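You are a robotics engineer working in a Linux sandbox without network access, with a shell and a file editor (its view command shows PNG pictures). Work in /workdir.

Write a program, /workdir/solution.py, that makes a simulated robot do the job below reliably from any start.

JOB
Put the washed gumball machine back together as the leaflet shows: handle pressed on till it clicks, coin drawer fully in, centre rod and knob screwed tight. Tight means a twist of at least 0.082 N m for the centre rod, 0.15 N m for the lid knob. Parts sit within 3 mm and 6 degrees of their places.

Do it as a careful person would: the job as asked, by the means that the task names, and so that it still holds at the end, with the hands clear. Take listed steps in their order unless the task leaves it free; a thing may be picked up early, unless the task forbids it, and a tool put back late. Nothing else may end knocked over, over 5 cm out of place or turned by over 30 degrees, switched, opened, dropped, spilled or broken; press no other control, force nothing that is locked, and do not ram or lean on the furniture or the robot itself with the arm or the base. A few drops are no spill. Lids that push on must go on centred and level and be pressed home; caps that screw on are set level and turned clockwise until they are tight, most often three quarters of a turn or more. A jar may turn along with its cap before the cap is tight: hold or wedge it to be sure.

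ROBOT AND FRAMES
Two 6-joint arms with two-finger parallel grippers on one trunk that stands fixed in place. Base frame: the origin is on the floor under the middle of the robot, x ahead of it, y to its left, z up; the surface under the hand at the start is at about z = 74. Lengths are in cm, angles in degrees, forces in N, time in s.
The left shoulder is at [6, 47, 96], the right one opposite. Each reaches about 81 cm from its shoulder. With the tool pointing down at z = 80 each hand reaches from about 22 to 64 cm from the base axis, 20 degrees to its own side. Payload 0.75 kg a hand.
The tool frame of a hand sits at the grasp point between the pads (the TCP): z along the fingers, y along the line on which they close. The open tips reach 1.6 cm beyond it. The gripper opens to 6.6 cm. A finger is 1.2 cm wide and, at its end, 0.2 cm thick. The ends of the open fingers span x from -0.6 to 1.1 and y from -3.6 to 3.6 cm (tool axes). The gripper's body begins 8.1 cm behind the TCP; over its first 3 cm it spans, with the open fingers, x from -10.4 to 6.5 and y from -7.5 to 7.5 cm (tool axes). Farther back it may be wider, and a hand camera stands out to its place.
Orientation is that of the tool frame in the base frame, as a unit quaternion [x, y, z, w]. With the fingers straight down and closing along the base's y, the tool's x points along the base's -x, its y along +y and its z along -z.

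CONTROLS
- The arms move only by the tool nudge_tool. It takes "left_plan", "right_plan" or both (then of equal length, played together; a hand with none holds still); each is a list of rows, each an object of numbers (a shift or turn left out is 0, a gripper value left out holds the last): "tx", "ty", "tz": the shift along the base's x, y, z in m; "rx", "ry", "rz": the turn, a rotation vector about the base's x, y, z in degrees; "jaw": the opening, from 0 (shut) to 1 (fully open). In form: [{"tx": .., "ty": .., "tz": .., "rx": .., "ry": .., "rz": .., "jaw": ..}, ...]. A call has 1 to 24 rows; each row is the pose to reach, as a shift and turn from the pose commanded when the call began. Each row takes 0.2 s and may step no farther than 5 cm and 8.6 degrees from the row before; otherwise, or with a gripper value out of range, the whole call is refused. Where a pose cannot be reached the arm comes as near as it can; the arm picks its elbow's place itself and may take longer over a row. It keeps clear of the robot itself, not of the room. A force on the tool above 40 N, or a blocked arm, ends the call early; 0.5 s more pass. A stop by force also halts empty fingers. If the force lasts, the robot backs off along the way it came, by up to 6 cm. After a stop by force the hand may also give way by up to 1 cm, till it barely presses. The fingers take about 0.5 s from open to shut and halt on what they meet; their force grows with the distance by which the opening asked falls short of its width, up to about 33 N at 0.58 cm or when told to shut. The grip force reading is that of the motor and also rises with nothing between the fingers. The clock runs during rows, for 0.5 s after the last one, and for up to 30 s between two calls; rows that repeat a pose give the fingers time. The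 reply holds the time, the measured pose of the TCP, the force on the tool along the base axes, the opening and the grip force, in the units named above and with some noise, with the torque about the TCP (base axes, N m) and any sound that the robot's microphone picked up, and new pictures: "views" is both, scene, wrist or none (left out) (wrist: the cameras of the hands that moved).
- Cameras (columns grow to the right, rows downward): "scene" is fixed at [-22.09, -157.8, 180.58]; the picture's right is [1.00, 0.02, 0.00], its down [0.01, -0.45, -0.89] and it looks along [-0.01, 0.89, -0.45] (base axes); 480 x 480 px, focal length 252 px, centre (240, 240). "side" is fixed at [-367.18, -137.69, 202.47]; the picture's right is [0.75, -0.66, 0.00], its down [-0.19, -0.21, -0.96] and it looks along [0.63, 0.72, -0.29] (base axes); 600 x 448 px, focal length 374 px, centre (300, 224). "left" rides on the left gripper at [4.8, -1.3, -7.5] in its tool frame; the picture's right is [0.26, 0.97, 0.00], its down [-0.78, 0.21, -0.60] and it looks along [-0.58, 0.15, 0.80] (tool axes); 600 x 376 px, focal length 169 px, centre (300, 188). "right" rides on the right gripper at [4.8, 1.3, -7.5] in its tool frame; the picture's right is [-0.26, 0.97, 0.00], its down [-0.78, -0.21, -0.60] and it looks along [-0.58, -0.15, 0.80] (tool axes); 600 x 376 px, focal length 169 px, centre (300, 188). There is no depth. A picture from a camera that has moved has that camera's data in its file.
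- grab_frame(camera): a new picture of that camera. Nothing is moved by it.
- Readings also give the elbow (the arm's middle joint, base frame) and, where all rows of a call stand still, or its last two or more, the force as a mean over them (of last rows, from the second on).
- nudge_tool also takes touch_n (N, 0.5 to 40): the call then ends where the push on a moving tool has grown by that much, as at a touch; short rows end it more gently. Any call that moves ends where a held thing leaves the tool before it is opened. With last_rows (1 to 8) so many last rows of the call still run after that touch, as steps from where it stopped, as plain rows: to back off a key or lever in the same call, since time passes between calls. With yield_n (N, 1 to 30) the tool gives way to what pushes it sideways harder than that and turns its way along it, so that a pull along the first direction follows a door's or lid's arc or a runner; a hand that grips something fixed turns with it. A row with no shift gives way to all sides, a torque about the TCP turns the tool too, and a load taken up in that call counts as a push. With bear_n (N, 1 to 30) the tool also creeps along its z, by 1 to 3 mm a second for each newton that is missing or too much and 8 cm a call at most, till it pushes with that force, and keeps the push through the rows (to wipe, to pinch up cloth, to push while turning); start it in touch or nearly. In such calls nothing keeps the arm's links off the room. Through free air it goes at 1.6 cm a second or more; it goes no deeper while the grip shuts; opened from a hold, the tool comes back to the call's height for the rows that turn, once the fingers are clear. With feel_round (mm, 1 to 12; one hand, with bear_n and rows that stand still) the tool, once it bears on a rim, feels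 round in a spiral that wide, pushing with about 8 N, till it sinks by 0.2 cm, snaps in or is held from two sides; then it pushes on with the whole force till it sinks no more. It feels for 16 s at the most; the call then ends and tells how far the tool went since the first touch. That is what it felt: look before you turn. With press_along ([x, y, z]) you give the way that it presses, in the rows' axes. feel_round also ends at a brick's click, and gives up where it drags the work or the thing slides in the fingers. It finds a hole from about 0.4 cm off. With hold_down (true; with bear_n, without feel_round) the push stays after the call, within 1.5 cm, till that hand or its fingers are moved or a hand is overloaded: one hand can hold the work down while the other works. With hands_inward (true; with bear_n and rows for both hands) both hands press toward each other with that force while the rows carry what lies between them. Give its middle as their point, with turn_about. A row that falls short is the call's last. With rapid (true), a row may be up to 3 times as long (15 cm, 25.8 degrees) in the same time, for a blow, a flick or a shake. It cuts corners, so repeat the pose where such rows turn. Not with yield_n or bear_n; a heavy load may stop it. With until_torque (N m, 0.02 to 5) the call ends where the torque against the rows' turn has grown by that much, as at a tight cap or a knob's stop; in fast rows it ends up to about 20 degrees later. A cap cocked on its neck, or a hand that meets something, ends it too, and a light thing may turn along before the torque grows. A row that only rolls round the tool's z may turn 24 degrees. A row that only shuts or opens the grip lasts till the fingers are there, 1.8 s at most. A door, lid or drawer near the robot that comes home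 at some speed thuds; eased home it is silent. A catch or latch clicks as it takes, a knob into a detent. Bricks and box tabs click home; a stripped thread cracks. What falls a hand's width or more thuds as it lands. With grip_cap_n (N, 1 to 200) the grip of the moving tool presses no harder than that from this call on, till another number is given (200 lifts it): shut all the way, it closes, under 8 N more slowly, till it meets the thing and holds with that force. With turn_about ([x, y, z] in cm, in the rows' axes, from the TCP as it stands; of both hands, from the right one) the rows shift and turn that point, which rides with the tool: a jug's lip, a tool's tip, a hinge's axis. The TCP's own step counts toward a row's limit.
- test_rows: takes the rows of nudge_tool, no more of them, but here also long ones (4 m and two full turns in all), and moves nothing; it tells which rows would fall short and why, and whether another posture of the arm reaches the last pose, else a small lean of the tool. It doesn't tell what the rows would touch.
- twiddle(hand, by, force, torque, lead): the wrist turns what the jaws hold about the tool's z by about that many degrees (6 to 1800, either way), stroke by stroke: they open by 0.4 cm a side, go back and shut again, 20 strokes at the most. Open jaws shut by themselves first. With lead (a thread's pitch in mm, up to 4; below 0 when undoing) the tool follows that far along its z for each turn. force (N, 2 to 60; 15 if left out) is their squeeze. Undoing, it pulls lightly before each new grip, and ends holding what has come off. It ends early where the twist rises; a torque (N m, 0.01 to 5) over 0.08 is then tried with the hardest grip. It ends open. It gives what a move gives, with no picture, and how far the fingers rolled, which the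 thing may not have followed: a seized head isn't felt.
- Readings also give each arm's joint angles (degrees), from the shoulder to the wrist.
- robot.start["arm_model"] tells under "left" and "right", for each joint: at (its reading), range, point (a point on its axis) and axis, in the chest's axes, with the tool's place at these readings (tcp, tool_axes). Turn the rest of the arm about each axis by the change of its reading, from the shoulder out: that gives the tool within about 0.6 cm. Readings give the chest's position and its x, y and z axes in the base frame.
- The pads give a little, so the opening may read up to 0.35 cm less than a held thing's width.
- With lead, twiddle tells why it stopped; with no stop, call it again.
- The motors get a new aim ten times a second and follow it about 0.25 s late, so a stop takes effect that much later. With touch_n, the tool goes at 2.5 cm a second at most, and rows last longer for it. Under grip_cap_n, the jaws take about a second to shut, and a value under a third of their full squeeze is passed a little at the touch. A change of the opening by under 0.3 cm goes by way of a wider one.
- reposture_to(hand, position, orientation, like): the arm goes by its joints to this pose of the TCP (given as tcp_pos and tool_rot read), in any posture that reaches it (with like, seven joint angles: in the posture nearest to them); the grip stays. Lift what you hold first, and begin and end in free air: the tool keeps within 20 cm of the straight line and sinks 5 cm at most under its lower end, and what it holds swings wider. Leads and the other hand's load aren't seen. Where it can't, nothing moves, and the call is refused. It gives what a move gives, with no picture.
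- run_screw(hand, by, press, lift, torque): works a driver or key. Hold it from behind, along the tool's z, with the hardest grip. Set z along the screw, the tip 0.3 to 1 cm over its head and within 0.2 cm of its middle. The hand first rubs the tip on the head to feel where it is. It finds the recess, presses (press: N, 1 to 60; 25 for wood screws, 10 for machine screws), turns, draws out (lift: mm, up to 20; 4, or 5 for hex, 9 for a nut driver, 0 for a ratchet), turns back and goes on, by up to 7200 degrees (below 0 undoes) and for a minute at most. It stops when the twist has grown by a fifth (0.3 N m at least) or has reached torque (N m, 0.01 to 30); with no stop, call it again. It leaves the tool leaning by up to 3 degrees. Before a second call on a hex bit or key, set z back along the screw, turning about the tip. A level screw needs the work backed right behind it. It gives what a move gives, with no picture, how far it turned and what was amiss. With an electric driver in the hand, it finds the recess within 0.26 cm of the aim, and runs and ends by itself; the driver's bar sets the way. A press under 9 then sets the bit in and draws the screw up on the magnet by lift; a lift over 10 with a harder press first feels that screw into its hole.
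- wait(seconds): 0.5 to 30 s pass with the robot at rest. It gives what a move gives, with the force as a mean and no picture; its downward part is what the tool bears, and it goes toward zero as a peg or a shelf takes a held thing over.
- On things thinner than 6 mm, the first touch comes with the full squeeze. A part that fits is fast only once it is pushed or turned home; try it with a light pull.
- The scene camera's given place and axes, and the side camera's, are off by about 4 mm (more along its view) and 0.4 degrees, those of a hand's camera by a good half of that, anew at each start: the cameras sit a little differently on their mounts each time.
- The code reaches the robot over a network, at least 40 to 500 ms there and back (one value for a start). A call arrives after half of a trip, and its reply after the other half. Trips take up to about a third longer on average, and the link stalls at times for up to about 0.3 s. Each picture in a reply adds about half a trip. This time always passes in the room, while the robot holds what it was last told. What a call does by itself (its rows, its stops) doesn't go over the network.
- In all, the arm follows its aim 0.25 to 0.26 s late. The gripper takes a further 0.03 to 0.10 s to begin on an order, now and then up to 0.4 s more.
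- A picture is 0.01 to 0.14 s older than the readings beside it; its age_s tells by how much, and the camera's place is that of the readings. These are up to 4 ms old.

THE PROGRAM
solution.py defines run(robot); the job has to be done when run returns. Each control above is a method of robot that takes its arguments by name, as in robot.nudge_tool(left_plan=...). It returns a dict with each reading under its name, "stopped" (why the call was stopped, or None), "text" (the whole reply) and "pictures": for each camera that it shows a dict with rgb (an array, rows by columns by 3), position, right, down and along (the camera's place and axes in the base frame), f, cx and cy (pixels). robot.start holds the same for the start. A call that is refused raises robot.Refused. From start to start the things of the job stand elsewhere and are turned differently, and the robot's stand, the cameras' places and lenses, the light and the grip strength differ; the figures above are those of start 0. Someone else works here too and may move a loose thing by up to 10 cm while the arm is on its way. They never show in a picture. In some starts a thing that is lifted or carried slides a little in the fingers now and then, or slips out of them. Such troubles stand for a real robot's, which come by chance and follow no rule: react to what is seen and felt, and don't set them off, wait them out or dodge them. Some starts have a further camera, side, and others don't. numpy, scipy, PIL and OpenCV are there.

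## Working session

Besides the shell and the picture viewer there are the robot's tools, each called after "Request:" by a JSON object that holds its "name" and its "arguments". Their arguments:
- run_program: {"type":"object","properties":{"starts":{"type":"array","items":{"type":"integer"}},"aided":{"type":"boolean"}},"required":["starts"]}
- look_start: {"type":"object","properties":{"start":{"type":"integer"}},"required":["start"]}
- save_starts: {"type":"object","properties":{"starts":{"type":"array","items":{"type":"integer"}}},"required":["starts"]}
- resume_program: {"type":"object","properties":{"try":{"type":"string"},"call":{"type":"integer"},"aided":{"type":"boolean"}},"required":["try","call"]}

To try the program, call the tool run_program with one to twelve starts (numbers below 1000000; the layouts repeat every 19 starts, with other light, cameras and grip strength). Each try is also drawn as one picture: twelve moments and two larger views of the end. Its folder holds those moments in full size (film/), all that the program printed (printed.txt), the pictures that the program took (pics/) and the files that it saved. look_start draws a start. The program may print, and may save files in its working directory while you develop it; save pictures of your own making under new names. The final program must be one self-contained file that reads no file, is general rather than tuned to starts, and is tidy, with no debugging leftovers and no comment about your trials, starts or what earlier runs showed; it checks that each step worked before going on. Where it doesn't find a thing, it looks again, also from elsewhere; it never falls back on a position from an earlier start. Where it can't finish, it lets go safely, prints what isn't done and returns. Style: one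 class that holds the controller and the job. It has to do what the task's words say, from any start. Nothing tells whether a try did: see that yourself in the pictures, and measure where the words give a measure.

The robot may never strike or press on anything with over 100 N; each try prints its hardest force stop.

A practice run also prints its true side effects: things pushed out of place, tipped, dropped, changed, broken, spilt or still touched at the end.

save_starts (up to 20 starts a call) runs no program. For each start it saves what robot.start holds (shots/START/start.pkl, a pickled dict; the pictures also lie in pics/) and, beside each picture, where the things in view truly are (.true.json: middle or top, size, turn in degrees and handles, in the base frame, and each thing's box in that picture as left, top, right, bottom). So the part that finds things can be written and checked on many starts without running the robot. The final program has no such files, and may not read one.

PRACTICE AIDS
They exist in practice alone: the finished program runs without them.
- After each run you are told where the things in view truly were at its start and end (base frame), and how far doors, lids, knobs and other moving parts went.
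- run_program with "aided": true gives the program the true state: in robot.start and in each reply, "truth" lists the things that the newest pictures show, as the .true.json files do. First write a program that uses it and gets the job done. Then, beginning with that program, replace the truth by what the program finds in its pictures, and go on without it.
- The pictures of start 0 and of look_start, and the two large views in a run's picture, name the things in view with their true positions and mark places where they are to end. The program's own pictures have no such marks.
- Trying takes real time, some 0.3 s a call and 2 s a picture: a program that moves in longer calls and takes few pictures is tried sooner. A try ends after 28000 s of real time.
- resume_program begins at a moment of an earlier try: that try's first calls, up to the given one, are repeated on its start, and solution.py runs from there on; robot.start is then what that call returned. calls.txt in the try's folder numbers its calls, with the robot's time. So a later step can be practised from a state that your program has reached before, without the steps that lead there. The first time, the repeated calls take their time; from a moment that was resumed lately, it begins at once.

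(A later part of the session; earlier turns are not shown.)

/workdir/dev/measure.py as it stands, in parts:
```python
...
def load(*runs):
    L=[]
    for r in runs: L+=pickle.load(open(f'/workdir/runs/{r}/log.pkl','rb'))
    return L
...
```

```bash
cd /workdir && cat src/g_core.py dev/devbase.py
```

```text
# ---------------------------------------------------------------- the controller and the job

ARM_DOUBT = np.r_[1.5, 1.5, 1.5, 3, 3, 3, 0, 0.05, 0.3, 0.5, 0.5, 0, 0.04, 0.04, 0.06, 0.2, 0.2, 0.2] + 1e-4
READING_NOISE = spread(0.04, 0.15)
PARKED = np.array([5, -35, 105, 0, 90, 0.])


class Assembler:
    """Finds the parts, calibrates the arms on them, and assembles the machine. A step that fails raises RuntimeError."""

    def __init__(self, robot):
        self.robot = robot
        self.random = np.random.default_rng(1)
        self.arms = {side: SimpleNamespace(side=side, errors=slice(18 * k, 18 * k + 18), lead=np.zeros(6), held=None)
                     for k, side in enumerate(SIDES)}
        self.take_readings(robot.start)
        self.guess = np.r_[np.zeros(36), TABLE]
        self.guess_doubt = np.r_[ARM_DOUBT, ARM_DOUBT, 0.3]
        self.estimate, self.covariance = self.guess.copy(), np.diag(self.guess_doubt ** 2)
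        self.sightings, self.spots, self.fitted = [], {}, []
        self.machine = PARTS['body'].model
        for arm in self.arms.values():
            self.find_mount(arm, robot.start['pictures'][arm.side])

    # ------------------------------------------------------------ readings and plain moves

    def take_readings(self, reply):
        self.reply = reply
        for side, arm in self.arms.items():
            arm.read, arm.gap = read_angles(side, reply), reply[side + '_finger_gap']

    def angles(self, arm, read=None):
        return true_angles(arm.side, self.estimate[arm.errors], arm.read if read is None else read)

    def readings_for(self, arm, q):
        return q - (self.angles(arm, q) - q)

    def tool(self, arm):
        return tool_at(arm.side, self.angles(arm))

    def other(self, arm):
        return next(a for a in self.arms.values() if a is not arm)

    def send(self, arm, aims, gap=None, pressing=False, **options):
        """One call whose rows aim the joints at these readings. Keeps track of how far the aim leads the arm."""
        before = arm.read
        origin, poses = tool_at(arm.side, before + arm.lead), tool_at(arm.side, aims)
        steps = np.c_[(poses[:, :3, 3] - origin[:3, 3]) / 100, rotvec(poses @ inverse(origin))]
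        rows = [dict(zip(('tx', 'ty', 'tz', 'rx', 'ry', 'rz'), step.tolist())) for step in steps]
        if gap is not None:
            rows[0]['jaw'] = float(np.clip(gap / OPEN, 0, 1))
        self.take_readings(self.robot.nudge_tool(**{arm.side + '_plan': rows}, **options))
        arm.lead = aims[-1] - arm.read
        if self.reply['stopped'] or not pressing:
            went = arm.read - before
            dragged = (np.abs(went) > 0.25) & (went * arm.lead > 0)
            arm.lead = np.where(dragged, np.sign(went) * PLAY, np.clip(arm.lead, -PLAY, PLAY))

    def follow(self, arm, path, gap=None, pressing=False):
        """Moves through rows of joint angles, each aim leading by the friction that the joint has to overcome."""
        aims, lead = self.readings_for(arm, path), arm.lead
        for aim, step in zip(aims, np.diff(np.r_[[self.angles(arm)], path], axis=0)):
            lead = np.clip(lead + step * PLAY / 0.04, -PLAY, PLAY)
            aim += lead
        for rows in np.array_split(aims, -(-len(aims) // 24)):
            self.send(arm, rows, gap, pressing)
            if self.reply['stopped']:
                return False
        return True

    def paced(self, arm, corners, pace):
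        """Rows along a line through joint space, at most pace cm apart, that start and end gently."""
        part = np.linspace(0, 1, 41)[1:, None]
        q = np.concatenate([corners[:1]] + [a + part * (b - a) for a, b in zip(corners, corners[1:])])
        tools = tool_at(arm.side, q)
        steps = step_between(tools[:-1], tools[1:])
        rows = np.max([norm(steps[:, :3]) / pace, norm(steps[:, 3:]) / min(2 * pace, 6.5),
                       np.abs(np.diff(q, axis=0)).max(1) / 8], 0)
        rows = np.r_[0, np.cumsum(rows + 1e-9)]
        count = int(np.ceil(rows[-1])) + 2 * (rows[-1] > 1.5)
        speed = np.minimum(np.minimum(np.arange(1, count + 1), np.arange(count, 0, -1)) / 3, 1)
        at = np.cumsum(speed) / speed.sum() * rows[-1]
        return np.stack([np.interp(at, rows, joint) for joint in q.T], 1)

    def line(self, arm, start, end, q=None):
        """Joint angles along a straight line of the tool."""
        step = step_between(start, end)
        count = int(max(norm(step[:3]) / 2, norm(step[3:]) / 6)) + 2
        path = [self.angles(arm) if q is None else q]
        for tool in moved(start, np.linspace(0, 1, count)[:, None] * step):
            path.append(posture_near(arm.side, tool, path[-1]))
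        return np.array(path[1:])

    def slide(self, arm, tool, pace=1.5, gap=None):
        """Moves the tool along a straight line through free air."""
        path = self.line(arm, self.tool(arm), tool)
        if leeway(path).min() < -9:
            raise RuntimeError('a short move lies out of reach')
        self.follow(arm, self.paced(arm, path, pace), gap)

    def settle(self, arm, tool, point=PINCH, within=0.05, tries=7):
        """Corrects the tool's pose till a point of it (tool frame) lies within the given distance."""
        weights = np.repeat([1 / within, 1 / 0.6], 3)
        for _ in range(tries):
            q = self.angles(arm)
            miss = step_between(tool_at(arm.side, q + np.r_[np.zeros((1, 6)), np.eye(6)]) @ pose(point), tool @ pose(point))
            if norm(miss[0, :3]) < within and norm(miss[0, 3:]) < 0.9:
                break
            slope, effort = (miss[0] - miss[1:]).T * weights[:, None], np.diag([0.1, 0.3, 0.3, 0.3, 0.3, 0.3])
            for stiff in (1e4, 0):
                step = np.linalg.solve(slope.T @ slope + effort + np.diag([0, stiff, 0, 0, 0, 0]), slope.T @ (miss[0] * weights))
                if norm((miss[0] * weights - slope @ step)[3:]) < 1.1:
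                    break
            step = np.where(np.abs(step) < 0.025, 0, step)
            self.follow(arm, self.paced(arm, np.array([q, q + step]), 1.5))

    def grip(self, arm, gap, force=200):
        """Opens or shuts the fingers without moving the arm."""
        self.send(arm, np.tile(arm.read + arm.lead, (3, 1)), gap, pressing=True, grip_cap_n=force)

    # ------------------------------------------------------------ calibration
    # The unknowns are each arm's errors, the table's height and the spots (x, y, heading) where parts were seen.

    def new_spot(self, name, place, doubt=(2, 2, 30), lie=None):
        """From now on the part counts as lying about at this pose; earlier sightings stay with its old spot."""
        if lie is None:
            lie = self.spots[name].lie if name in self.spots else np.eye(4)
        flat = place @ inverse(lie)
        values = [flat[0, 3], flat[1, 3], heading(flat)]
        self.spots[name] = SimpleNamespace(at=len(self.estimate) + np.arange(3), lie=lie)
        self.guess, self.estimate = np.r_[self.guess, values], np.r_[self.estimate, values]
        self.guess_doubt = np.r_[self.guess_doubt, doubt]
        self.covariance = np.pad(self.covariance, (0, 3))
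        self.covariance[-3:, -3:] = np.diag(np.square(doubt))

    def where(self, name):
        if name in self.fitted:
            return self.where('body') @ PARTS[name].seat
        x, y, angle = self.estimate[self.spots[name].at]
        return shift(x, y, self.estimate[36]) @ spin(Z, angle) @ self.spots[name].lie

    def camera(self, view):
        arm = self.arms[view.side]
        return moved(tool_at(arm.side, self.angles(arm, view.read)) @ arm.mount, self.estimate[arm.errors][12:])

    def mount(self, arm):
        return moved(arm.mount, self.estimate[arm.errors][12:])

    def expected(self, arm, read, at, lie):
        """Poses of spots in the camera's frame, their slopes by the unknowns that matter, and those unknowns."""
        unknowns = np.c_[np.tile(np.r_[arm.errors, 36], (len(at), 1)), at]
        v = self.estimate[unknowns] + np.r_[np.zeros((1, 22)), np.eye(22)][:, None] * 0.01
        camera = moved(tool_at(arm.side, true_angles(arm.side, v, read)) @ arm.mount, v[..., 12:18])
        seen = inverse(camera) @ shift(v[..., 19], v[..., 20], v[..., 18]) @ spin(Z, v[..., 21]) @ lie
        return seen[0], np.moveaxis(step_between(seen[0], seen[1:]), 0, -1) / 0.01, unknowns

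    def foresee(self, arm, read, name):
        """Where a part should show in the camera's frame at these readings, and the doubt of that."""
        spot = self.spots[name]
        seen, slope, unknowns = self.expected(arm, read, np.tile(spot.at, (len(read), 1)), spot.lie)
        return seen, slope @ self.covariance[np.ix_(unknowns[0], unknowns[0])] @ np.swapaxes(slope, 1, 2)

    def record(self, view, name, found):
        noise = seen_from(found.seen, READING_NOISE)
        knowledge = found.knowledge @ np.linalg.inv(np.eye(6) + noise @ found.knowledge)
        self.sightings.append(SimpleNamespace(side=view.side, read=view.read, spot=self.spots[name], seen=found.seen,
                                              knowledge=(knowledge + knowledge.T) / 2))
        for _ in range(3):
            self.improve_estimate()

    def improve_estimate(self):
        """One robust Gauss-Newton step over all sightings."""
        normal = np.diag(self.guess_doubt ** -2.0)
        pull = normal @ (self.guess - self.estimate)
        for arm in self.arms.values():
            own = [s for s in self.sightings if s.side == arm.side]
            if not own:
                continue
            seen, slopes, unknowns = self.expected(arm, *(np.array(v) for v in zip(*[(s.read, s.spot.at, s.spot.lie) for s in own])))
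            misses = step_between(seen, np.array([s.seen for s in own]))
            for s, slope, index, miss in zip(own, slopes, unknowns, misses):
                s.misfit = miss @ s.knowledge @ miss
                weight = s.knowledge / (1 + getattr(s, 'tried', 0) * s.misfit / 25)
                s.tried = 1
                normal[np.ix_(index, index)] += slope.T @ weight @ slope
                pull[index] += slope.T @ weight @ miss
        self.covariance = np.linalg.inv(normal)
        self.estimate = self.estimate + self.covariance @ pull

    # ------------------------------------------------------------ looking

    def view_of(self, arm, picture):
        return SimpleNamespace(side=arm.side, read=arm.read, focal=picture['f'], centre=np.array([picture['cx'], picture['cy']]) - 0.5,
                               image=cv2.GaussianBlur(picture['rgb'].astype(np.float32), (0, 0), 0.6),
                               mask=np.zeros(picture['rgb'].shape[:2], np.uint8))

    def find_mount(self, arm, picture):
        axes = Rotation.from_matrix(np.c_[picture['right'], picture['down'], picture['along']]).as_matrix()
        tool = inverse(pose(picture['position'], axes)) @ tool_at(arm.side, arm.read)
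        found = fit(self.view_of(arm, picture), sampled(finger_shape(arm.gap), 0.15), tool, seen_from(tool, spread(0.25, 0.2)))
        arm.mount = inverse(found.seen if found.score > 0.5 else tool)

    def picture(self, arm):
        view = self.view_of(arm, self.robot.grab_frame(camera=arm.side)['pictures'][arm.side])
        view.mask = finger_mask(view, self.mount(arm), arm.gap)
        return view

    def blockers(self, view, name):
        """Triangles, in the camera's frame, of the other parts that may stand in front of this one."""
        arm, back = self.arms[view.side], inverse(self.camera(view))
        faces = [NO_FACES]
        if arm.held not in (None, name):
            faces.append(carry(inverse(self.mount(arm)) @ arm.hold, PARTS[arm.held].model['faces']))
        target = (inverse(self.mount(arm)) @ arm.hold if arm.held == name else back @ self.where(name))[:3, 3]
        for other in self.lying():
            seen = back @ self.where(other)
            if other != name and norm(np.cross(seen[:3, 3], unit(target))) < 14 and seen[2, 3] < target[2] + 12:
                faces.append(carry(seen, self.model_of(other)['faces']))
        return np.concatenate(faces)

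    def model_of(self, name):
        return self.machine if name == 'body' else PARTS[name].model

    def lying(self):
        """The parts that lie on the table."""
        held = [arm.held for arm in self.arms.values()]
        return [name for name in self.spots if name not in held and name not in self.fitted]

    def measure(self, view, name):
        """Fits a part on the table in a picture. Tells whether it is where it was expected."""
        seen, doubt = (v[0] for v in self.foresee(self.arms[view.side], view.read[None], name))
        found = fit(view, self.model_of(name), seen, 2 * (doubt + seen_from(seen, READING_NOISE)), self.blockers(view, name))
        if found.worth > 0.35:
            self.record(view, name, found)
        return found.worth > 0.35

    def measure_held(self, view, doubt):
        """Fits the held part; doubt is the covariance of its pose about the fingertips, in the tool's axes."""
        arm = self.arms[view.side]
        mount = self.mount(arm)
        found = fit(view, self.model_of(arm.held), inverse(mount) @ arm.hold, seen_from(pose(-PINCH) @ arm.hold, doubt),
                    self.blockers(view, arm.held))
        if found.worth > 0.3:
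            arm.hold = mount @ found.seen
        return found.worth > 0.3

    # ------------------------------------------------------------ keeping clear

    def obstacles(self, skip=()):
        """Blocks with their poses: the robot's trunk, whatever stands behind the parts, and the parts."""
        names = [name for name in self.lying() + self.fitted if name not in skip]
        blocks = [(np.eye(4), solid((-30, 15), 70, (0, 97))), (self.backdrop, solid((0, 60), 100, 60))]
        return blocks + [(self.where(name), block) for name in names for block in PARTS[name].solids]

    def balls(self, arm, gap=None):
        """Balls that cover the hand and what it holds, in the tool's frame."""
        balls = hand_balls(arm.side, arm.gap if gap is None else gap)
        if arm.held:
            load = balls_of(PARTS[arm.held].solids)
            balls = np.r_[balls, np.c_[carry(arm.hold, load[:, :3]), load[:, 3]]]
        return balls

    def clearance(self, arm, q, balls, obstacles, alone=False):
        """For each posture, the middles of the arm's balls and how far each is from touching anything."""
        middles, radii = arm_balls(arm.side, q, balls)
        room = middles[..., 2] - self.estimate[36]
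        low, high = middles.reshape(-1, 3).min(0), middles.reshape(-1, 3).max(0)
        for k, (place, block) in enumerate(obstacles):
            middle = carry(place, block.middle)
            if norm(middle - np.clip(middle, low, high)) < norm(block.half) + 9:
                count = len(balls) if k == 0 else len(radii)
                room[..., :count] = np.minimum(room[..., :count], distance_to(block, carry(inverse(place), middles[..., :count, :])))
        if not alone:
            other = self.other(arm)
            theirs, sizes = arm_balls(other.side, self.angles(other), self.balls(other))
            near = norm(theirs - np.clip(theirs, low, high)) < 16
            if near.any():
                room = np.minimum(room, (norm(middles[..., None, :] - theirs[near]) - sizes[near]).min(-1) - 1)
        return middles, room - radii

    def route(self, arm, goal, balls):
        """Corners of a free path through joint space, found in a road map whose roads are checked as needed."""
        start, obstacles = self.angles(arm), self.obstacles()
        ends, end_room = self.clearance(arm, np.array([start, goal]), balls, obstacles)
        margin = np.where(balls_are_fine(balls), 1.8, 2.5)
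        lean = angle_between(tool_at(arm.side, np.array([start, goal]))[:, :3, :3] @ arm.hold[:3, 2], Z).max() if arm.held else 0

        def free(q):
            middles, room = self.clearance(arm, q, balls, obstacles)
            needed = np.minimum(margin, (end_room - 0.15 + 0.15 * norm(middles[:, None] - ends)).min(1))
            upright = arm.held not in TOP_HEAVY or angle_between(tool_at(arm.side, q)[:, :3, :3] @ arm.hold[:3, 2], Z) < lean + 15
            return (room >= needed).all(1) & upright

        tools = tool_at(arm.side, np.array([start, goal]))
        nodes = [start, goal]
        for part, up, back in product((0, 0.33, 0.67, 1), (0, 3, 7, 12, 18, 26), (0, 7, 15)):
            q = start + part * (goal - start)
            tool = pose(tools[0, :3, 3] + part * (tools[1, :3, 3] - tools[0, :3, 3]), tool_at(arm.side, q)[:3, :3])
            if arm.held in TOP_HEAVY and lean < 20:
                top = tool[:3, :3] @ arm.hold[:3, 2]
                tool[:3, :3] = turn(np.degrees(np.cross(top, Z))) @ tool[:3, :3]
            tool[:3, 3] += up * Z + back * unit((shoulder(arm.side) - tool[:3, 3]) * (1, 1, 0))
            nodes.append(posture_near(arm.side, tool, q))
        part = self.random.random((120, 1))
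        nodes = np.r_[nodes, start + part * (goal - start) + self.random.normal((0, -15, 0, 0, 0, 0), (15, 15, 20, 25, 25, 30), (120, 6))]
        nodes = np.r_[nodes[:2], [q for q in nodes[2:] if leeway(q) > 1] or np.zeros((0, 6))]
        nodes = nodes[free(nodes) | (np.arange(len(nodes)) < 2)]
        roads = norm((nodes[:, None] - nodes) * (1, 1, 0.8, 0.4, 0.5, 0.3)) + 6 + 25 * (np.outer(nodes[:, 4], nodes[:, 4]) < 0)
        checked = set()
        for _ in range(400):
            way, before = [1], dijkstra(roads, indices=0, return_predecessors=True)[1]
            if before[1] < 0:
                break
            while way[-1]:
                way.append(before[way[-1]])
            for a, b in zip(way, way[1:]):
                if (a, b) not in checked:
                    count = int(roads[a, b] / 1.5) + 2
                    if not free(np.linspace(nodes[a], nodes[b], count)[1:-1]).all():
                        roads[a, b] = roads[b, a] = 0
                        break
                    checked.add((a, b))
            else:
                return nodes[way[::-1]]
        raise RuntimeError('no free way for the %s arm' % arm.side)

    def travel(self, arm, goal, gap=None):
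        """Takes the arm to a posture by a free path."""
        for _ in range(3):
            corners = self.route(arm, goal, self.balls(arm, max(arm.gap, gap or 0)))
            flips = np.flatnonzero(corners[1:, 4] * corners[:-1, 4] < 0) + 1
            for k, leg in enumerate(np.split(corners, flips)):
                if k:
                    self.flip_wrist(arm, leg[0])
                if len(leg) > 1 and not self.follow(arm, self.paced(arm, np.r_[[self.angles(arm)], leg[1:]], 2.5 if arm.held else 3.5), gap):
                    break
            if np.abs(self.angles(arm) - goal).max() < 8:
                return
        raise RuntimeError('the %s arm did not get where it was sent' % arm.side)

    def flip_wrist(self, arm, q):
        """Passes through the straight wrist, which rows of tool poses cannot describe."""
        aim = self.readings_for(arm, q)
        tool = tool_at(arm.side, aim)
        try:
            self.take_readings(self.robot.reposture_to(
                hand=arm.side, position=tool[:3, 3].tolist(), orientation=Rotation.from_matrix(tool[:3, :3]).as_quat().tolist(),
                like=np.insert(aim, 2, 0).tolist()))
        except self.robot.Refused:
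            raise RuntimeError('the %s wrist cannot be turned over' % arm.side) from None
        arm.lead = np.clip(aim - arm.read, -PLAY, PLAY)

    def park(self, arm):
        if np.abs(self.angles(arm) - PARKED).max() > 8:
            self.travel(arm, PARKED)

    def effort(self, arm, q):
        """Cost of a posture: the way there, and lack of room for the joints."""
        return (0.02 * norm((q - self.angles(arm)) * (1, 1, 1, 0.6, 0.6, 0.5)) + 3 * np.exp(-np.maximum(leeway(q), 0) / 8)
                + 3 * (q[..., 4] < 0) + 0.00015 * q[..., 3] ** 2)

    def viewpoints(self, arm, target, distances, slopes, azimuths=np.arange(0, 360, 30), margin=2.0):
        """Postures from which the camera has the target in the free part of its picture, and their lines of sight."""
        distance, slope, azimuth, roll = grid(distances, slopes, azimuths, np.arange(0, 360, 30))
        camera = pose(target) @ spin(Z, azimuth) @ spin(Y, 90 + np.array(slope)) @ spin(Z, roll) @ shift(z=-distance)
        tools = camera @ spin(X, -24) @ inverse(self.mount(arm))
        q = postures(arm.side, tools)[0]
        good = np.flatnonzero((leeway(q) > 4) & (tools[:, 2, 2] < -0.2))
        if len(good):
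            good = good[self.clearance(arm, q[good], self.balls(arm), self.obstacles())[1].min(1) > margin]
        return q[good], camera[good, :3, 3]


# ======== development only
import pickle, time, traceback
np.set_printoptions(precision=2, suppress=True, linewidth=220)
NAMES={'gumball machine body':'body','coin drawer':'drawer','gumball chute':'chute','coin plate':'plate','turning handle':'handle','dispensing wheel':'wheel','baffle plate':'baffle','centre rod':'rod','globe ring':'ring','gumball globe':'globe','globe lid':'lid','lid knob':'knob','rod rest':'rest','leaflet':'leaflet'}
_LOG=[]; _OUT=[]; _DEV=SimpleNamespace(me=None,calls=0,truth={},pics=0)
def note(*a):
    me=_DEV.me
    _OUT.append('[%d c%d p%d] '%(me.reply['time_s'] if me and hasattr(me,'reply') else 0,_DEV.calls,_DEV.pics)+' '.join(('%.2f'%x if isinstance(x,(float,np.floating)) else str(x)) for x in a))
def true_pose(t):
    n=NAMES.get(t['name'],t['name'])
    return pose((t['centre'][0],t['centre'][1],t['foot_top_z'][0]))@spin(Z,t['yaw'])@shift(0,.4*(n=='body'))
class Spy:
    def __init__(s,robot): s.r=robot; s.start=robot.start; s.Refused=robot.Refused; s.keep(robot.start)
    def keep(s,r):
        for t in r.get('truth') or []: _DEV.truth[NAMES.get(t['name'],t['name'])]=t
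        _DEV.now={NAMES.get(t['name'],t['name']):t for t in r.get('truth') or []}
    def __getattr__(s,k):
        def f(*a,**kw):
            _DEV.calls+=1
            r=getattr(s.r,k)(*a,**kw)
            if k=='grab_frame':
                s.keep(r); _DEV.pics+=1; _DEV.rgb=r['pictures'][kw['camera']]
            extra=[l for l in r['text'].split('\n') if l and not l.startswith(('time_s','left_','right_','chest','left joints','right joints','truth'))]
            if k!='grab_frame' and (extra or r['stopped']): note('  <%s>'%k,r['stopped'],'|',' / '.join(extra)[:400])
            return r
        return f
_fit=fit
def fit(view,model,expected,doubt,blockers=NO_FACES):
    t=time.process_time(); f=_fit(view,model,expected,doubt,blockers)
    me=_DEV.me; name=next((k for k,p in PARTS.items() if p.model is model),'machine' if model is getattr(me,'machine',None) else 'other')
    if hasattr(view,'entry'):
        view.entry['fits'].append(dict(name=name,fitted=list(me.fitted),expected=expected,doubt=doubt,seen=f.seen,score=f.score,worth=f.worth,uv=edges_in(view,model,f.seen,blockers).uv.astype('f4'),knowledge=f.knowledge))
    note('   fit',name,'pic',getattr(view,'number',-1),'score',f.score,'worth',f.worth,'share',f.share,'off',step_between(expected,f.seen),'sd',np.sqrt(np.diag(doubt)).round(1))
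    return f
class Dev(Assembler):
    def __init__(self,robot):
        _DEV.me=self; super().__init__(robot)
    def picture(self,arm):
        view=super().picture(arm); view.number=len(_LOG)
        view.entry=dict(side=arm.side,rgb=cv2.imencode('.png',_DEV.rgb['rgb'])[1],f=view.focal,centre=view.centre,read=view.read,gap=arm.gap,mount=self.mount(arm),camera=self.camera(view),truth=_DEV.now,fits=[],held=arm.held,hold=getattr(arm,'hold',None),call=_DEV.calls,lead=arm.lead.copy())
        _LOG.append(view.entry); return view
    def from_truth(self):
        for n,t in _DEV.truth.items():
            if n in PARTS and n not in self.spots: self.new_spot(n,true_pose(t),(.5,.5,4),lie=shift(z=.9*(n=='rod')))
    def tell(self,*names):
        for n in names:
            t=_DEV.now.get(n)
            if t: note('   truth',n,t['centre'],'yaw',t['yaw'],'tilt',t['tilt'],t['foot_top_z'])
def dev_run(robot,job):
    t0=time.time(); me=None
    try:
        me=Dev(Spy(robot)); job(me)
    except Exception: note(traceback.format_exc()[-900:]); print('EXC',traceback.format_exc()[-250:])
    note('real',time.time()-t0,'cpu',time.process_time())
    open('notes.txt','w').write('\n'.join(_OUT)+'\n')
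    pickle.dump(dict(log=_LOG,state=me and {k:v for k,v in me.__dict__.items() if k not in('robot','machine','reply','survey')}),open('log.pkl','wb'))
```

```bash
cd /workdir && cat dev/x1.py dev/x2.py dev/fake.py dev/pics.py dev/lib.py dev/truth.py dev/mk.sh; ls runs runs/009*; ls start0/pics pics
```

```text
def job(me):
    me.backdrop=shift(72,0,74)@spin(Y,25)
    me.from_truth(); R,L=me.arms['right'],me.arms['left']
    me.park(L)
    for arm in (R,L):
        for k in range(7):
            target=carry(me.where('body'),(0,0,5))
            q,eyes=me.viewpoints(arm,target,[19,24,32],[35,50,65,80],margin=4 if k<2 else 2.5)
            pick=me.random.permutation(len(q))[:120]; q=q[pick]
            seen,doubt=me.foresee(arm,me.readings_for(arm,q),'body')
            gain=np.log(np.linalg.det(np.eye(6)+np.linalg.inv(np.array([seen_from(s,READING_NOISE)+spread(.02,.1) for s in seen]))@doubt))
            cost=me.effort(arm,q)-(gain if k else 0)+.15*norm(seen[:,:3,3])
            g=q[cost.argmin()]; me.travel(arm,g); note(arm.side,len(pick),'goal',g,'err',me.angles(arm)-g)
            v=me.picture(arm); me.from_truth(); me.measure(v,'body'); note(me.estimate[arm.errors])
        for k in range(5):
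            T=me.tool(arm)@pose(me.random.normal(size=3)*.4); c=_DEV.calls
            me.settle(arm,T); note('settle',_DEV.calls-c,step_between(me.tool(arm)@pose(PINCH),T@pose(PINCH)))
        me.park(arm)
    note([round(s.misfit,1) for s in me.sightings]); note(me.estimate[36:40]); me.tell('body')
def run(robot): dev_run(robot,job)
def job(me):
    me.backdrop=shift(82,0,74)@spin(Y,25)
    me.from_truth(); arm,L=me.arms['right'],me.arms['left']
    me.park(L)
    A=np.array([40,15,75,0,80,0.]); 
    me.flip_wrist(arm,A); C=[tool_at('right',A)]; send=me.send; rec=[]
    def spy(arm,aims,*a,**k):
        o=tool_at('right',arm.read+arm.lead); e=tool_at('right',aims[-1]); c=C[0]; t0=me.reply['time_s']; before=arm.read
        C[0]=pose(c[:3,3]+e[:3,3]-o[:3,3],e[:3,:3]@o[:3,:3].T@c[:3,:3])
        send(arm,aims,*a,**k); cq=posture_near('right',C[0],arm.read)
        note(len(aims),'dt',me.reply['time_s']-t0,'mine-read',aims[-1]-arm.read,'cmd-read',cq-arm.read,'went',arm.read-before); rec.append((cq,arm.read))
    me.send=spy
    for q in ([60,20,70,-40,70,-100],[30,10,85,40,60,90],[50,20,70,0,80,0],[40,15,75,0,80,0]):
        me.follow(arm,me.paced(arm,np.array([me.angles(arm),q]),3.5))
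        r=arm.read; me.take_readings(me.robot.wait(seconds=1)); note('   after wait',arm.read-r)
    for k in range(3):
        T=me.tool(arm)@pose(me.random.normal(size=3)*.4); c=_DEV.calls
        me.settle(arm,T); note('settle',_DEV.calls-c,step_between(me.tool(arm)@pose(PINCH),T@pose(PINCH)))
    for k in range(6): me.send(arm,(arm.read+arm.lead)[None],pressing=True)
def run(robot): dev_run(robot,job)
# a kinematic stand-in for the robot, to catch slips in the code before a real try
import sys,pickle,os
src=open('/workdir/solution.py').read(); G={'__name__':'s'}; exec(compile(src,'solution.py','exec'),G); globals().update({k:v for k,v in G.items() if not k.startswith('__')})
sys.path.insert(0,'/workdir/dev'); from truth import layout
class Fake:
    class Refused(Exception): pass
    def __init__(s,n):
        s.start=pickle.load(open(f'/workdir/shots/{n}/start.pkl','rb')); s.start['truth']=list(layout(n).values())
        s.q={h:read_angles(h,s.start) for h in SIDES}; s.gap={h:6.6 for h in SIDES}; s.t=0
    def rep(s):
        r=dict(time_s=s.t,stopped=None,text='',truth=s.start['truth'])
        for h in SIDES:
            _,f,_,T=links(h,s.q[h]); r.update({h+'_tcp_pos':T[:3,3],h+'_tool_rot':Rotation.from_matrix(T[:3,:3]).as_quat(),h+'_elbow':f[:3,3],h+'_joint angles':np.insert(s.q[h],2,0),h+'_finger_gap':s.gap[h],h+'_contact_force':[0,0,0],h+'_moment':[0,0,0],h+'_grasp_force':0})
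        return r
    def nudge_tool(s,**kw):
        for h in SIDES:
            rows=kw.get(h+'_plan',[]); T0=last=tool_at(h,s.q[h]); assert len(rows)<=24
            for r in rows:
                T=pose(T0[:3,3]+100*np.array([r['tx'],r['ty'],r['tz']]),turn([r['rx'],r['ry'],r['rz']])@T0[:3,:3]); d=step_between(last,T); last=T
                assert norm(d[:3])<=5 and norm(d[3:])<=8.6,d
                s.q[h]=posture_near(h,T,s.q[h]); s.t+=.2
                if 'jaw' in r: s.gap[h]=r['jaw']*6.6
        return s.rep()
    def reposture_to(s,hand,position,orientation,like): s.q[hand]=np.delete(like,2); return s.rep()
    def grab_frame(s,camera): return dict(pictures=s.start['pictures'],text='',stopped=None,truth=s.start['truth'])
    def __getattr__(s,k): return lambda **kw:s.rep()
os.chdir('/tmp'); G['run'](Fake(int(sys.argv[1])))
# python dev/pics.py RUN ids... : overlays of the fits
exec(open('/workdir/dev/lib.py').read())
def overlay(e,zoom=None,gamma=.7,size=(600,376),dots=True):
    im=(255*(cv2.imdecode(e['rgb'],1)/255.)**gamma).astype('u1'); W,H=size
    fits=e['fits'] if zoom in(None,'all') else [f for f in e['fits'] if f['name']==zoom][-1:]
    u=np.concatenate([f['uv'] for f in fits]+[np.zeros((0,2))])
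    c,s=np.array([300,188.]),W/600
    if zoom and len(u)>3:
        c=(u.min(0)+u.max(0))/2; s=min(6,(np.array(size)/((u.max(0)-u.min(0))*1.1+16)).min())
    im=cv2.warpAffine(im,np.array([[s,0,W/2-s*c[0]],[0,s,H/2-s*c[1]]]),size,flags=cv2.INTER_CUBIC)
    for k,f in enumerate(e['fits'] if dots else []):
        for q in f['uv']: cv2.circle(im,tuple(np.round((np.array(size)/2+s*(q-c))*16).astype(int).tolist()),10 if s<1.5 else 14,[(0,255,255),(0,255,0),(255,0,255),(255,255,0)][k%4],-1,cv2.LINE_AA,4)
    return im
def getlog(r): return pickle.load(open(glob.glob('/workdir/runs/'+r+'/log.pkl')[0],'rb'))
if __name__=='__main__':
    L=getlog(sys.argv[1])['log']; ids=[]; o=dict(zoom=None,cols=3,w=600,h=376,dots=1,gamma=.7)
    for a in sys.argv[2:]:
        if '=' in a: k,v=a.split('='); o[k]=v if k=='zoom' else eval(v)
        elif '-' in a[1:]: ids+=range(int(a.split('-')[0]),int(a.split('-')[1])+1)
        else: ids.append(int(a))
    ids=[i for i in ids if i<len(L)]
    sheet([overlay(L[i],o['zoom'],o['gamma'],(o['w'],o['h']),o['dots']) for i in ids],'/tmp/a.png',o['cols'],1,False,labels=['%d %s '%(i,L[i]['side'][0])+' '.join('%s %.2f'%(f['name'],f['score']) for f in L[i]['fits']) for i in ids])
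import sys,glob,pickle; sys.path.insert(0,'/workdir/dev')
for _f in sorted(glob.glob('/workdir/src/[a-e]_*.py')): exec(compile(open(_f).read(),_f,'exec'))
from show import sheet
np.set_printoptions(precision=2,suppress=True,linewidth=200)
def campose(p):
    u,_,vt=np.linalg.svd(np.c_[p['right'],p['down'],p['along']]); return pose(p['position'],u@vt)
def mkview(p):
    return SimpleNamespace(image=cv2.GaussianBlur(p['rgb'].astype('f4'),(0,0),.6),focal=p['f'],centre=np.array([p['cx'],p['cy']])-.5,mask=np.zeros(p['rgb'].shape[:2],'u1'))
import json,glob
NAMES={'gumball machine body':'body','coin drawer':'drawer','gumball chute':'chute','coin plate':'plate','turning handle':'handle','dispensing wheel':'wheel','baffle plate':'baffle','centre rod':'rod','globe ring':'ring','gumball globe':'globe','globe lid':'lid','lid knob':'knob','rod rest':'rest','leaflet':'leaflet'}
def layout(s):
    T={}
    for f in glob.glob(f'/workdir/shots/{s}/pics/*.true.json'):
        d=json.load(open(f))
        for t in (d if isinstance(d,list) else d.get('things',d)): T[NAMES[t['name']]]=t
    return T
#!/bin/bash
cd /workdir; cat src/[a-y]_*.py dev/devbase.py dev/$1.py > solution.py; python -c "import ast;ast.parse(open('solution.py').read())"
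runs:
002_start4
003_start4
004_start4
005_start10
005_start5
005_start9
006_start17
007_start0
007_start1
007_start2
008_start0
008_start7
008_start9
009_start0

runs/009_start0:
calls.txt
film
film.png
log.pkl
notes.txt
pics
printed.txt
solution.py
pics:

start0/pics:
000_left.json
000_left.png
000_right.json
000_right.png
000_scene.json
000_scene.png
000_side.json
000_side.png
```

View /workdir/start0/pics/000_right.png

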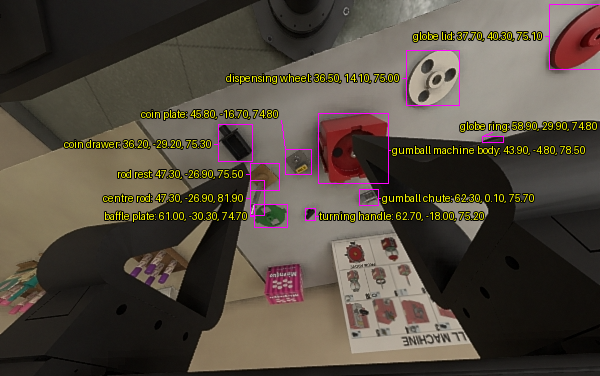

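View /workdir/start0/pics/000_left.png

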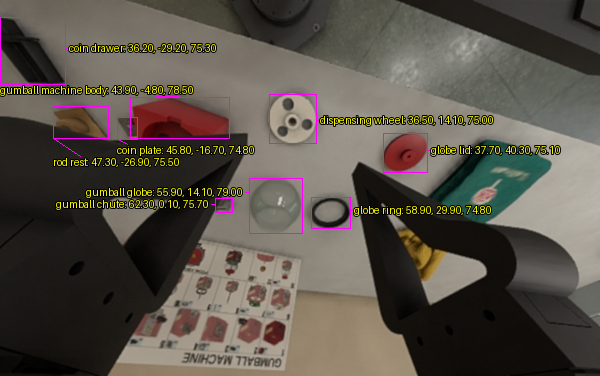

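```bash
cd /workdir && cat start0/pics/000_right.json | head -c 600; echo; python - <<'E'
import pickle
s=pickle.load(open('shots/0/start.pkl','rb')); p=s['pictures']['right']; print({k:v for k,v in p.items() if k!='rgb'})
print(s['right_tcp_pos'],s['right_tool_rot'])
E
sed -n 1,14p runs/009_start0/notes.txt | cut -c1-230
```

```text
{"position": [28.08, -11.86, 113.29], "right": [0.2536, 0.9673, -0.007], "down": [0.7798, -0.2001, 0.5931], "along": [0.5723, -0.1559, -0.8051], "f": 169.1, "cx": 300.0, "cy": 188.0, "age_s": 0.082}
{'position': array([ 28.08, -11.86, 113.29]), 'right': array([ 0.2536,  0.9673, -0.007 ]), 'down': array([ 0.7798, -0.2001,  0.5931]), 'along': array([ 0.5723, -0.1559, -0.8051]), 'f': 169.1, 'cx': 300.0, 'cy': 188.0, 'age_s': 0.082}
[32.87, -13.3, 105.75] [-0.001, 1.0, -0.004, -0.003]
[0 c0 p0]    fit other pic -1 score 0.85 worth 0.85 share 1.00 off [ 0.    0.08  0.27  0.01 -0.06  0.05] sd [0.3 0.3 0.3 0.2 0.2 0.2]
[0 c0 p0]    fit other pic -1 score 0.85 worth 0.84 share 1.00 off [ 0.12  0.13  0.06 -0.08  0.14 -0.01] sd [0.3 0.3 0.3 0.2 0.2 0.2]
[11 c3 p0] 23 dt 5.40 mine-read [ 0.36 -0.44 -0.29 -0.66 -0.4   0.57] cmd-read [ 0.22 -0.42 -0.37 -0.5  -0.42  0.02] went [  19.52    5.98   -4.91  -39.32  -10.29 -101.29]
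[13 c4 p0]    after wait [ 0.02  0.02 -0.02 -0.11 -0.11 -0.08]
[18 c5 p0] 21 dt 4.80 mine-read [-0.22 -2.59  0.28  0.4  -0.64  0.61] cmd-read [-0.26 -2.45 -0.01  0.45 -0.27  0.36] went [-15.02  -3.91   7.82  40.05  -4.72  96.2 ]
[23 c6 p0] 21 dt 5.00 mine-read [-1.01 -2.18  3.91  4.54 -3.08 -4.91] cmd-read [-0.22 -2.44  0.07  0.47 -0.35  0.29] went [-13.91  -5.97   3.84  35.1   -2.49  99.6 ]
[24 c7 p0]    after wait [-0.03 -0.13  0.19  0.1  -0.07  0.2 ]
[29 c8 p0] 22 dt 5.10 mine-read [ 0.77 -0.5   3.05 -1.82 -4.35  1.26] cmd-read [ 0.19 -0.09 -0.94 -0.14  0.16 -0.19] went [ 18.53  10.06 -15.17 -33.98  21.94 -96.61]
[31 c9 p0]    after wait [ 0.01  0.07 -0.19  0.    0.1  -0.12]
[33 c10 p0] 5 dt 1.80 mine-read [-0.29 -2.65  0.86 -0.19 -0.42  0.39] cmd-read [-0.17 -2.38 -0.16 -0.23 -0.14  0.25] went [-9.23 -4.53  8.22 -1.63 -4.64  1.23]
[35 c11 p0]    after wait [-0.02 -0.05  0.06 -0.06 -0.02 -0.01]
[36 c12 p0] 1 dt 1.00 mine-read [-0.19 -0.85  1.04  0.06 -0.86 -0.48] cmd-read [-0.21 -2.42  0.46  0.04 -0.7  -0.35] went [-0.56  0.05  0.38 -0.03 -0.57 -0.2 ]
[37 c13 p0] 1 dt 1.00 mine-read [-0.18 -0.75  0.04  0.21 -0.08 -0.07] cmd-read [-0.26 -2.38  0.1   0.2  -0.49 -0.31] went [-0.02 -0.05  0.93 -0.01 -0.72 -0.44]
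[37 c14 p0] 1 dt 0.90 mine-read [-0.03 -0.74 -0.57  0.08  0.15  0.13] cmd-read [-0.15 -2.33 -0.95  0.16 -0.03 -0.05] went [-0.16 -0.01 -0.14  0.15  0.26 -0.25]
```

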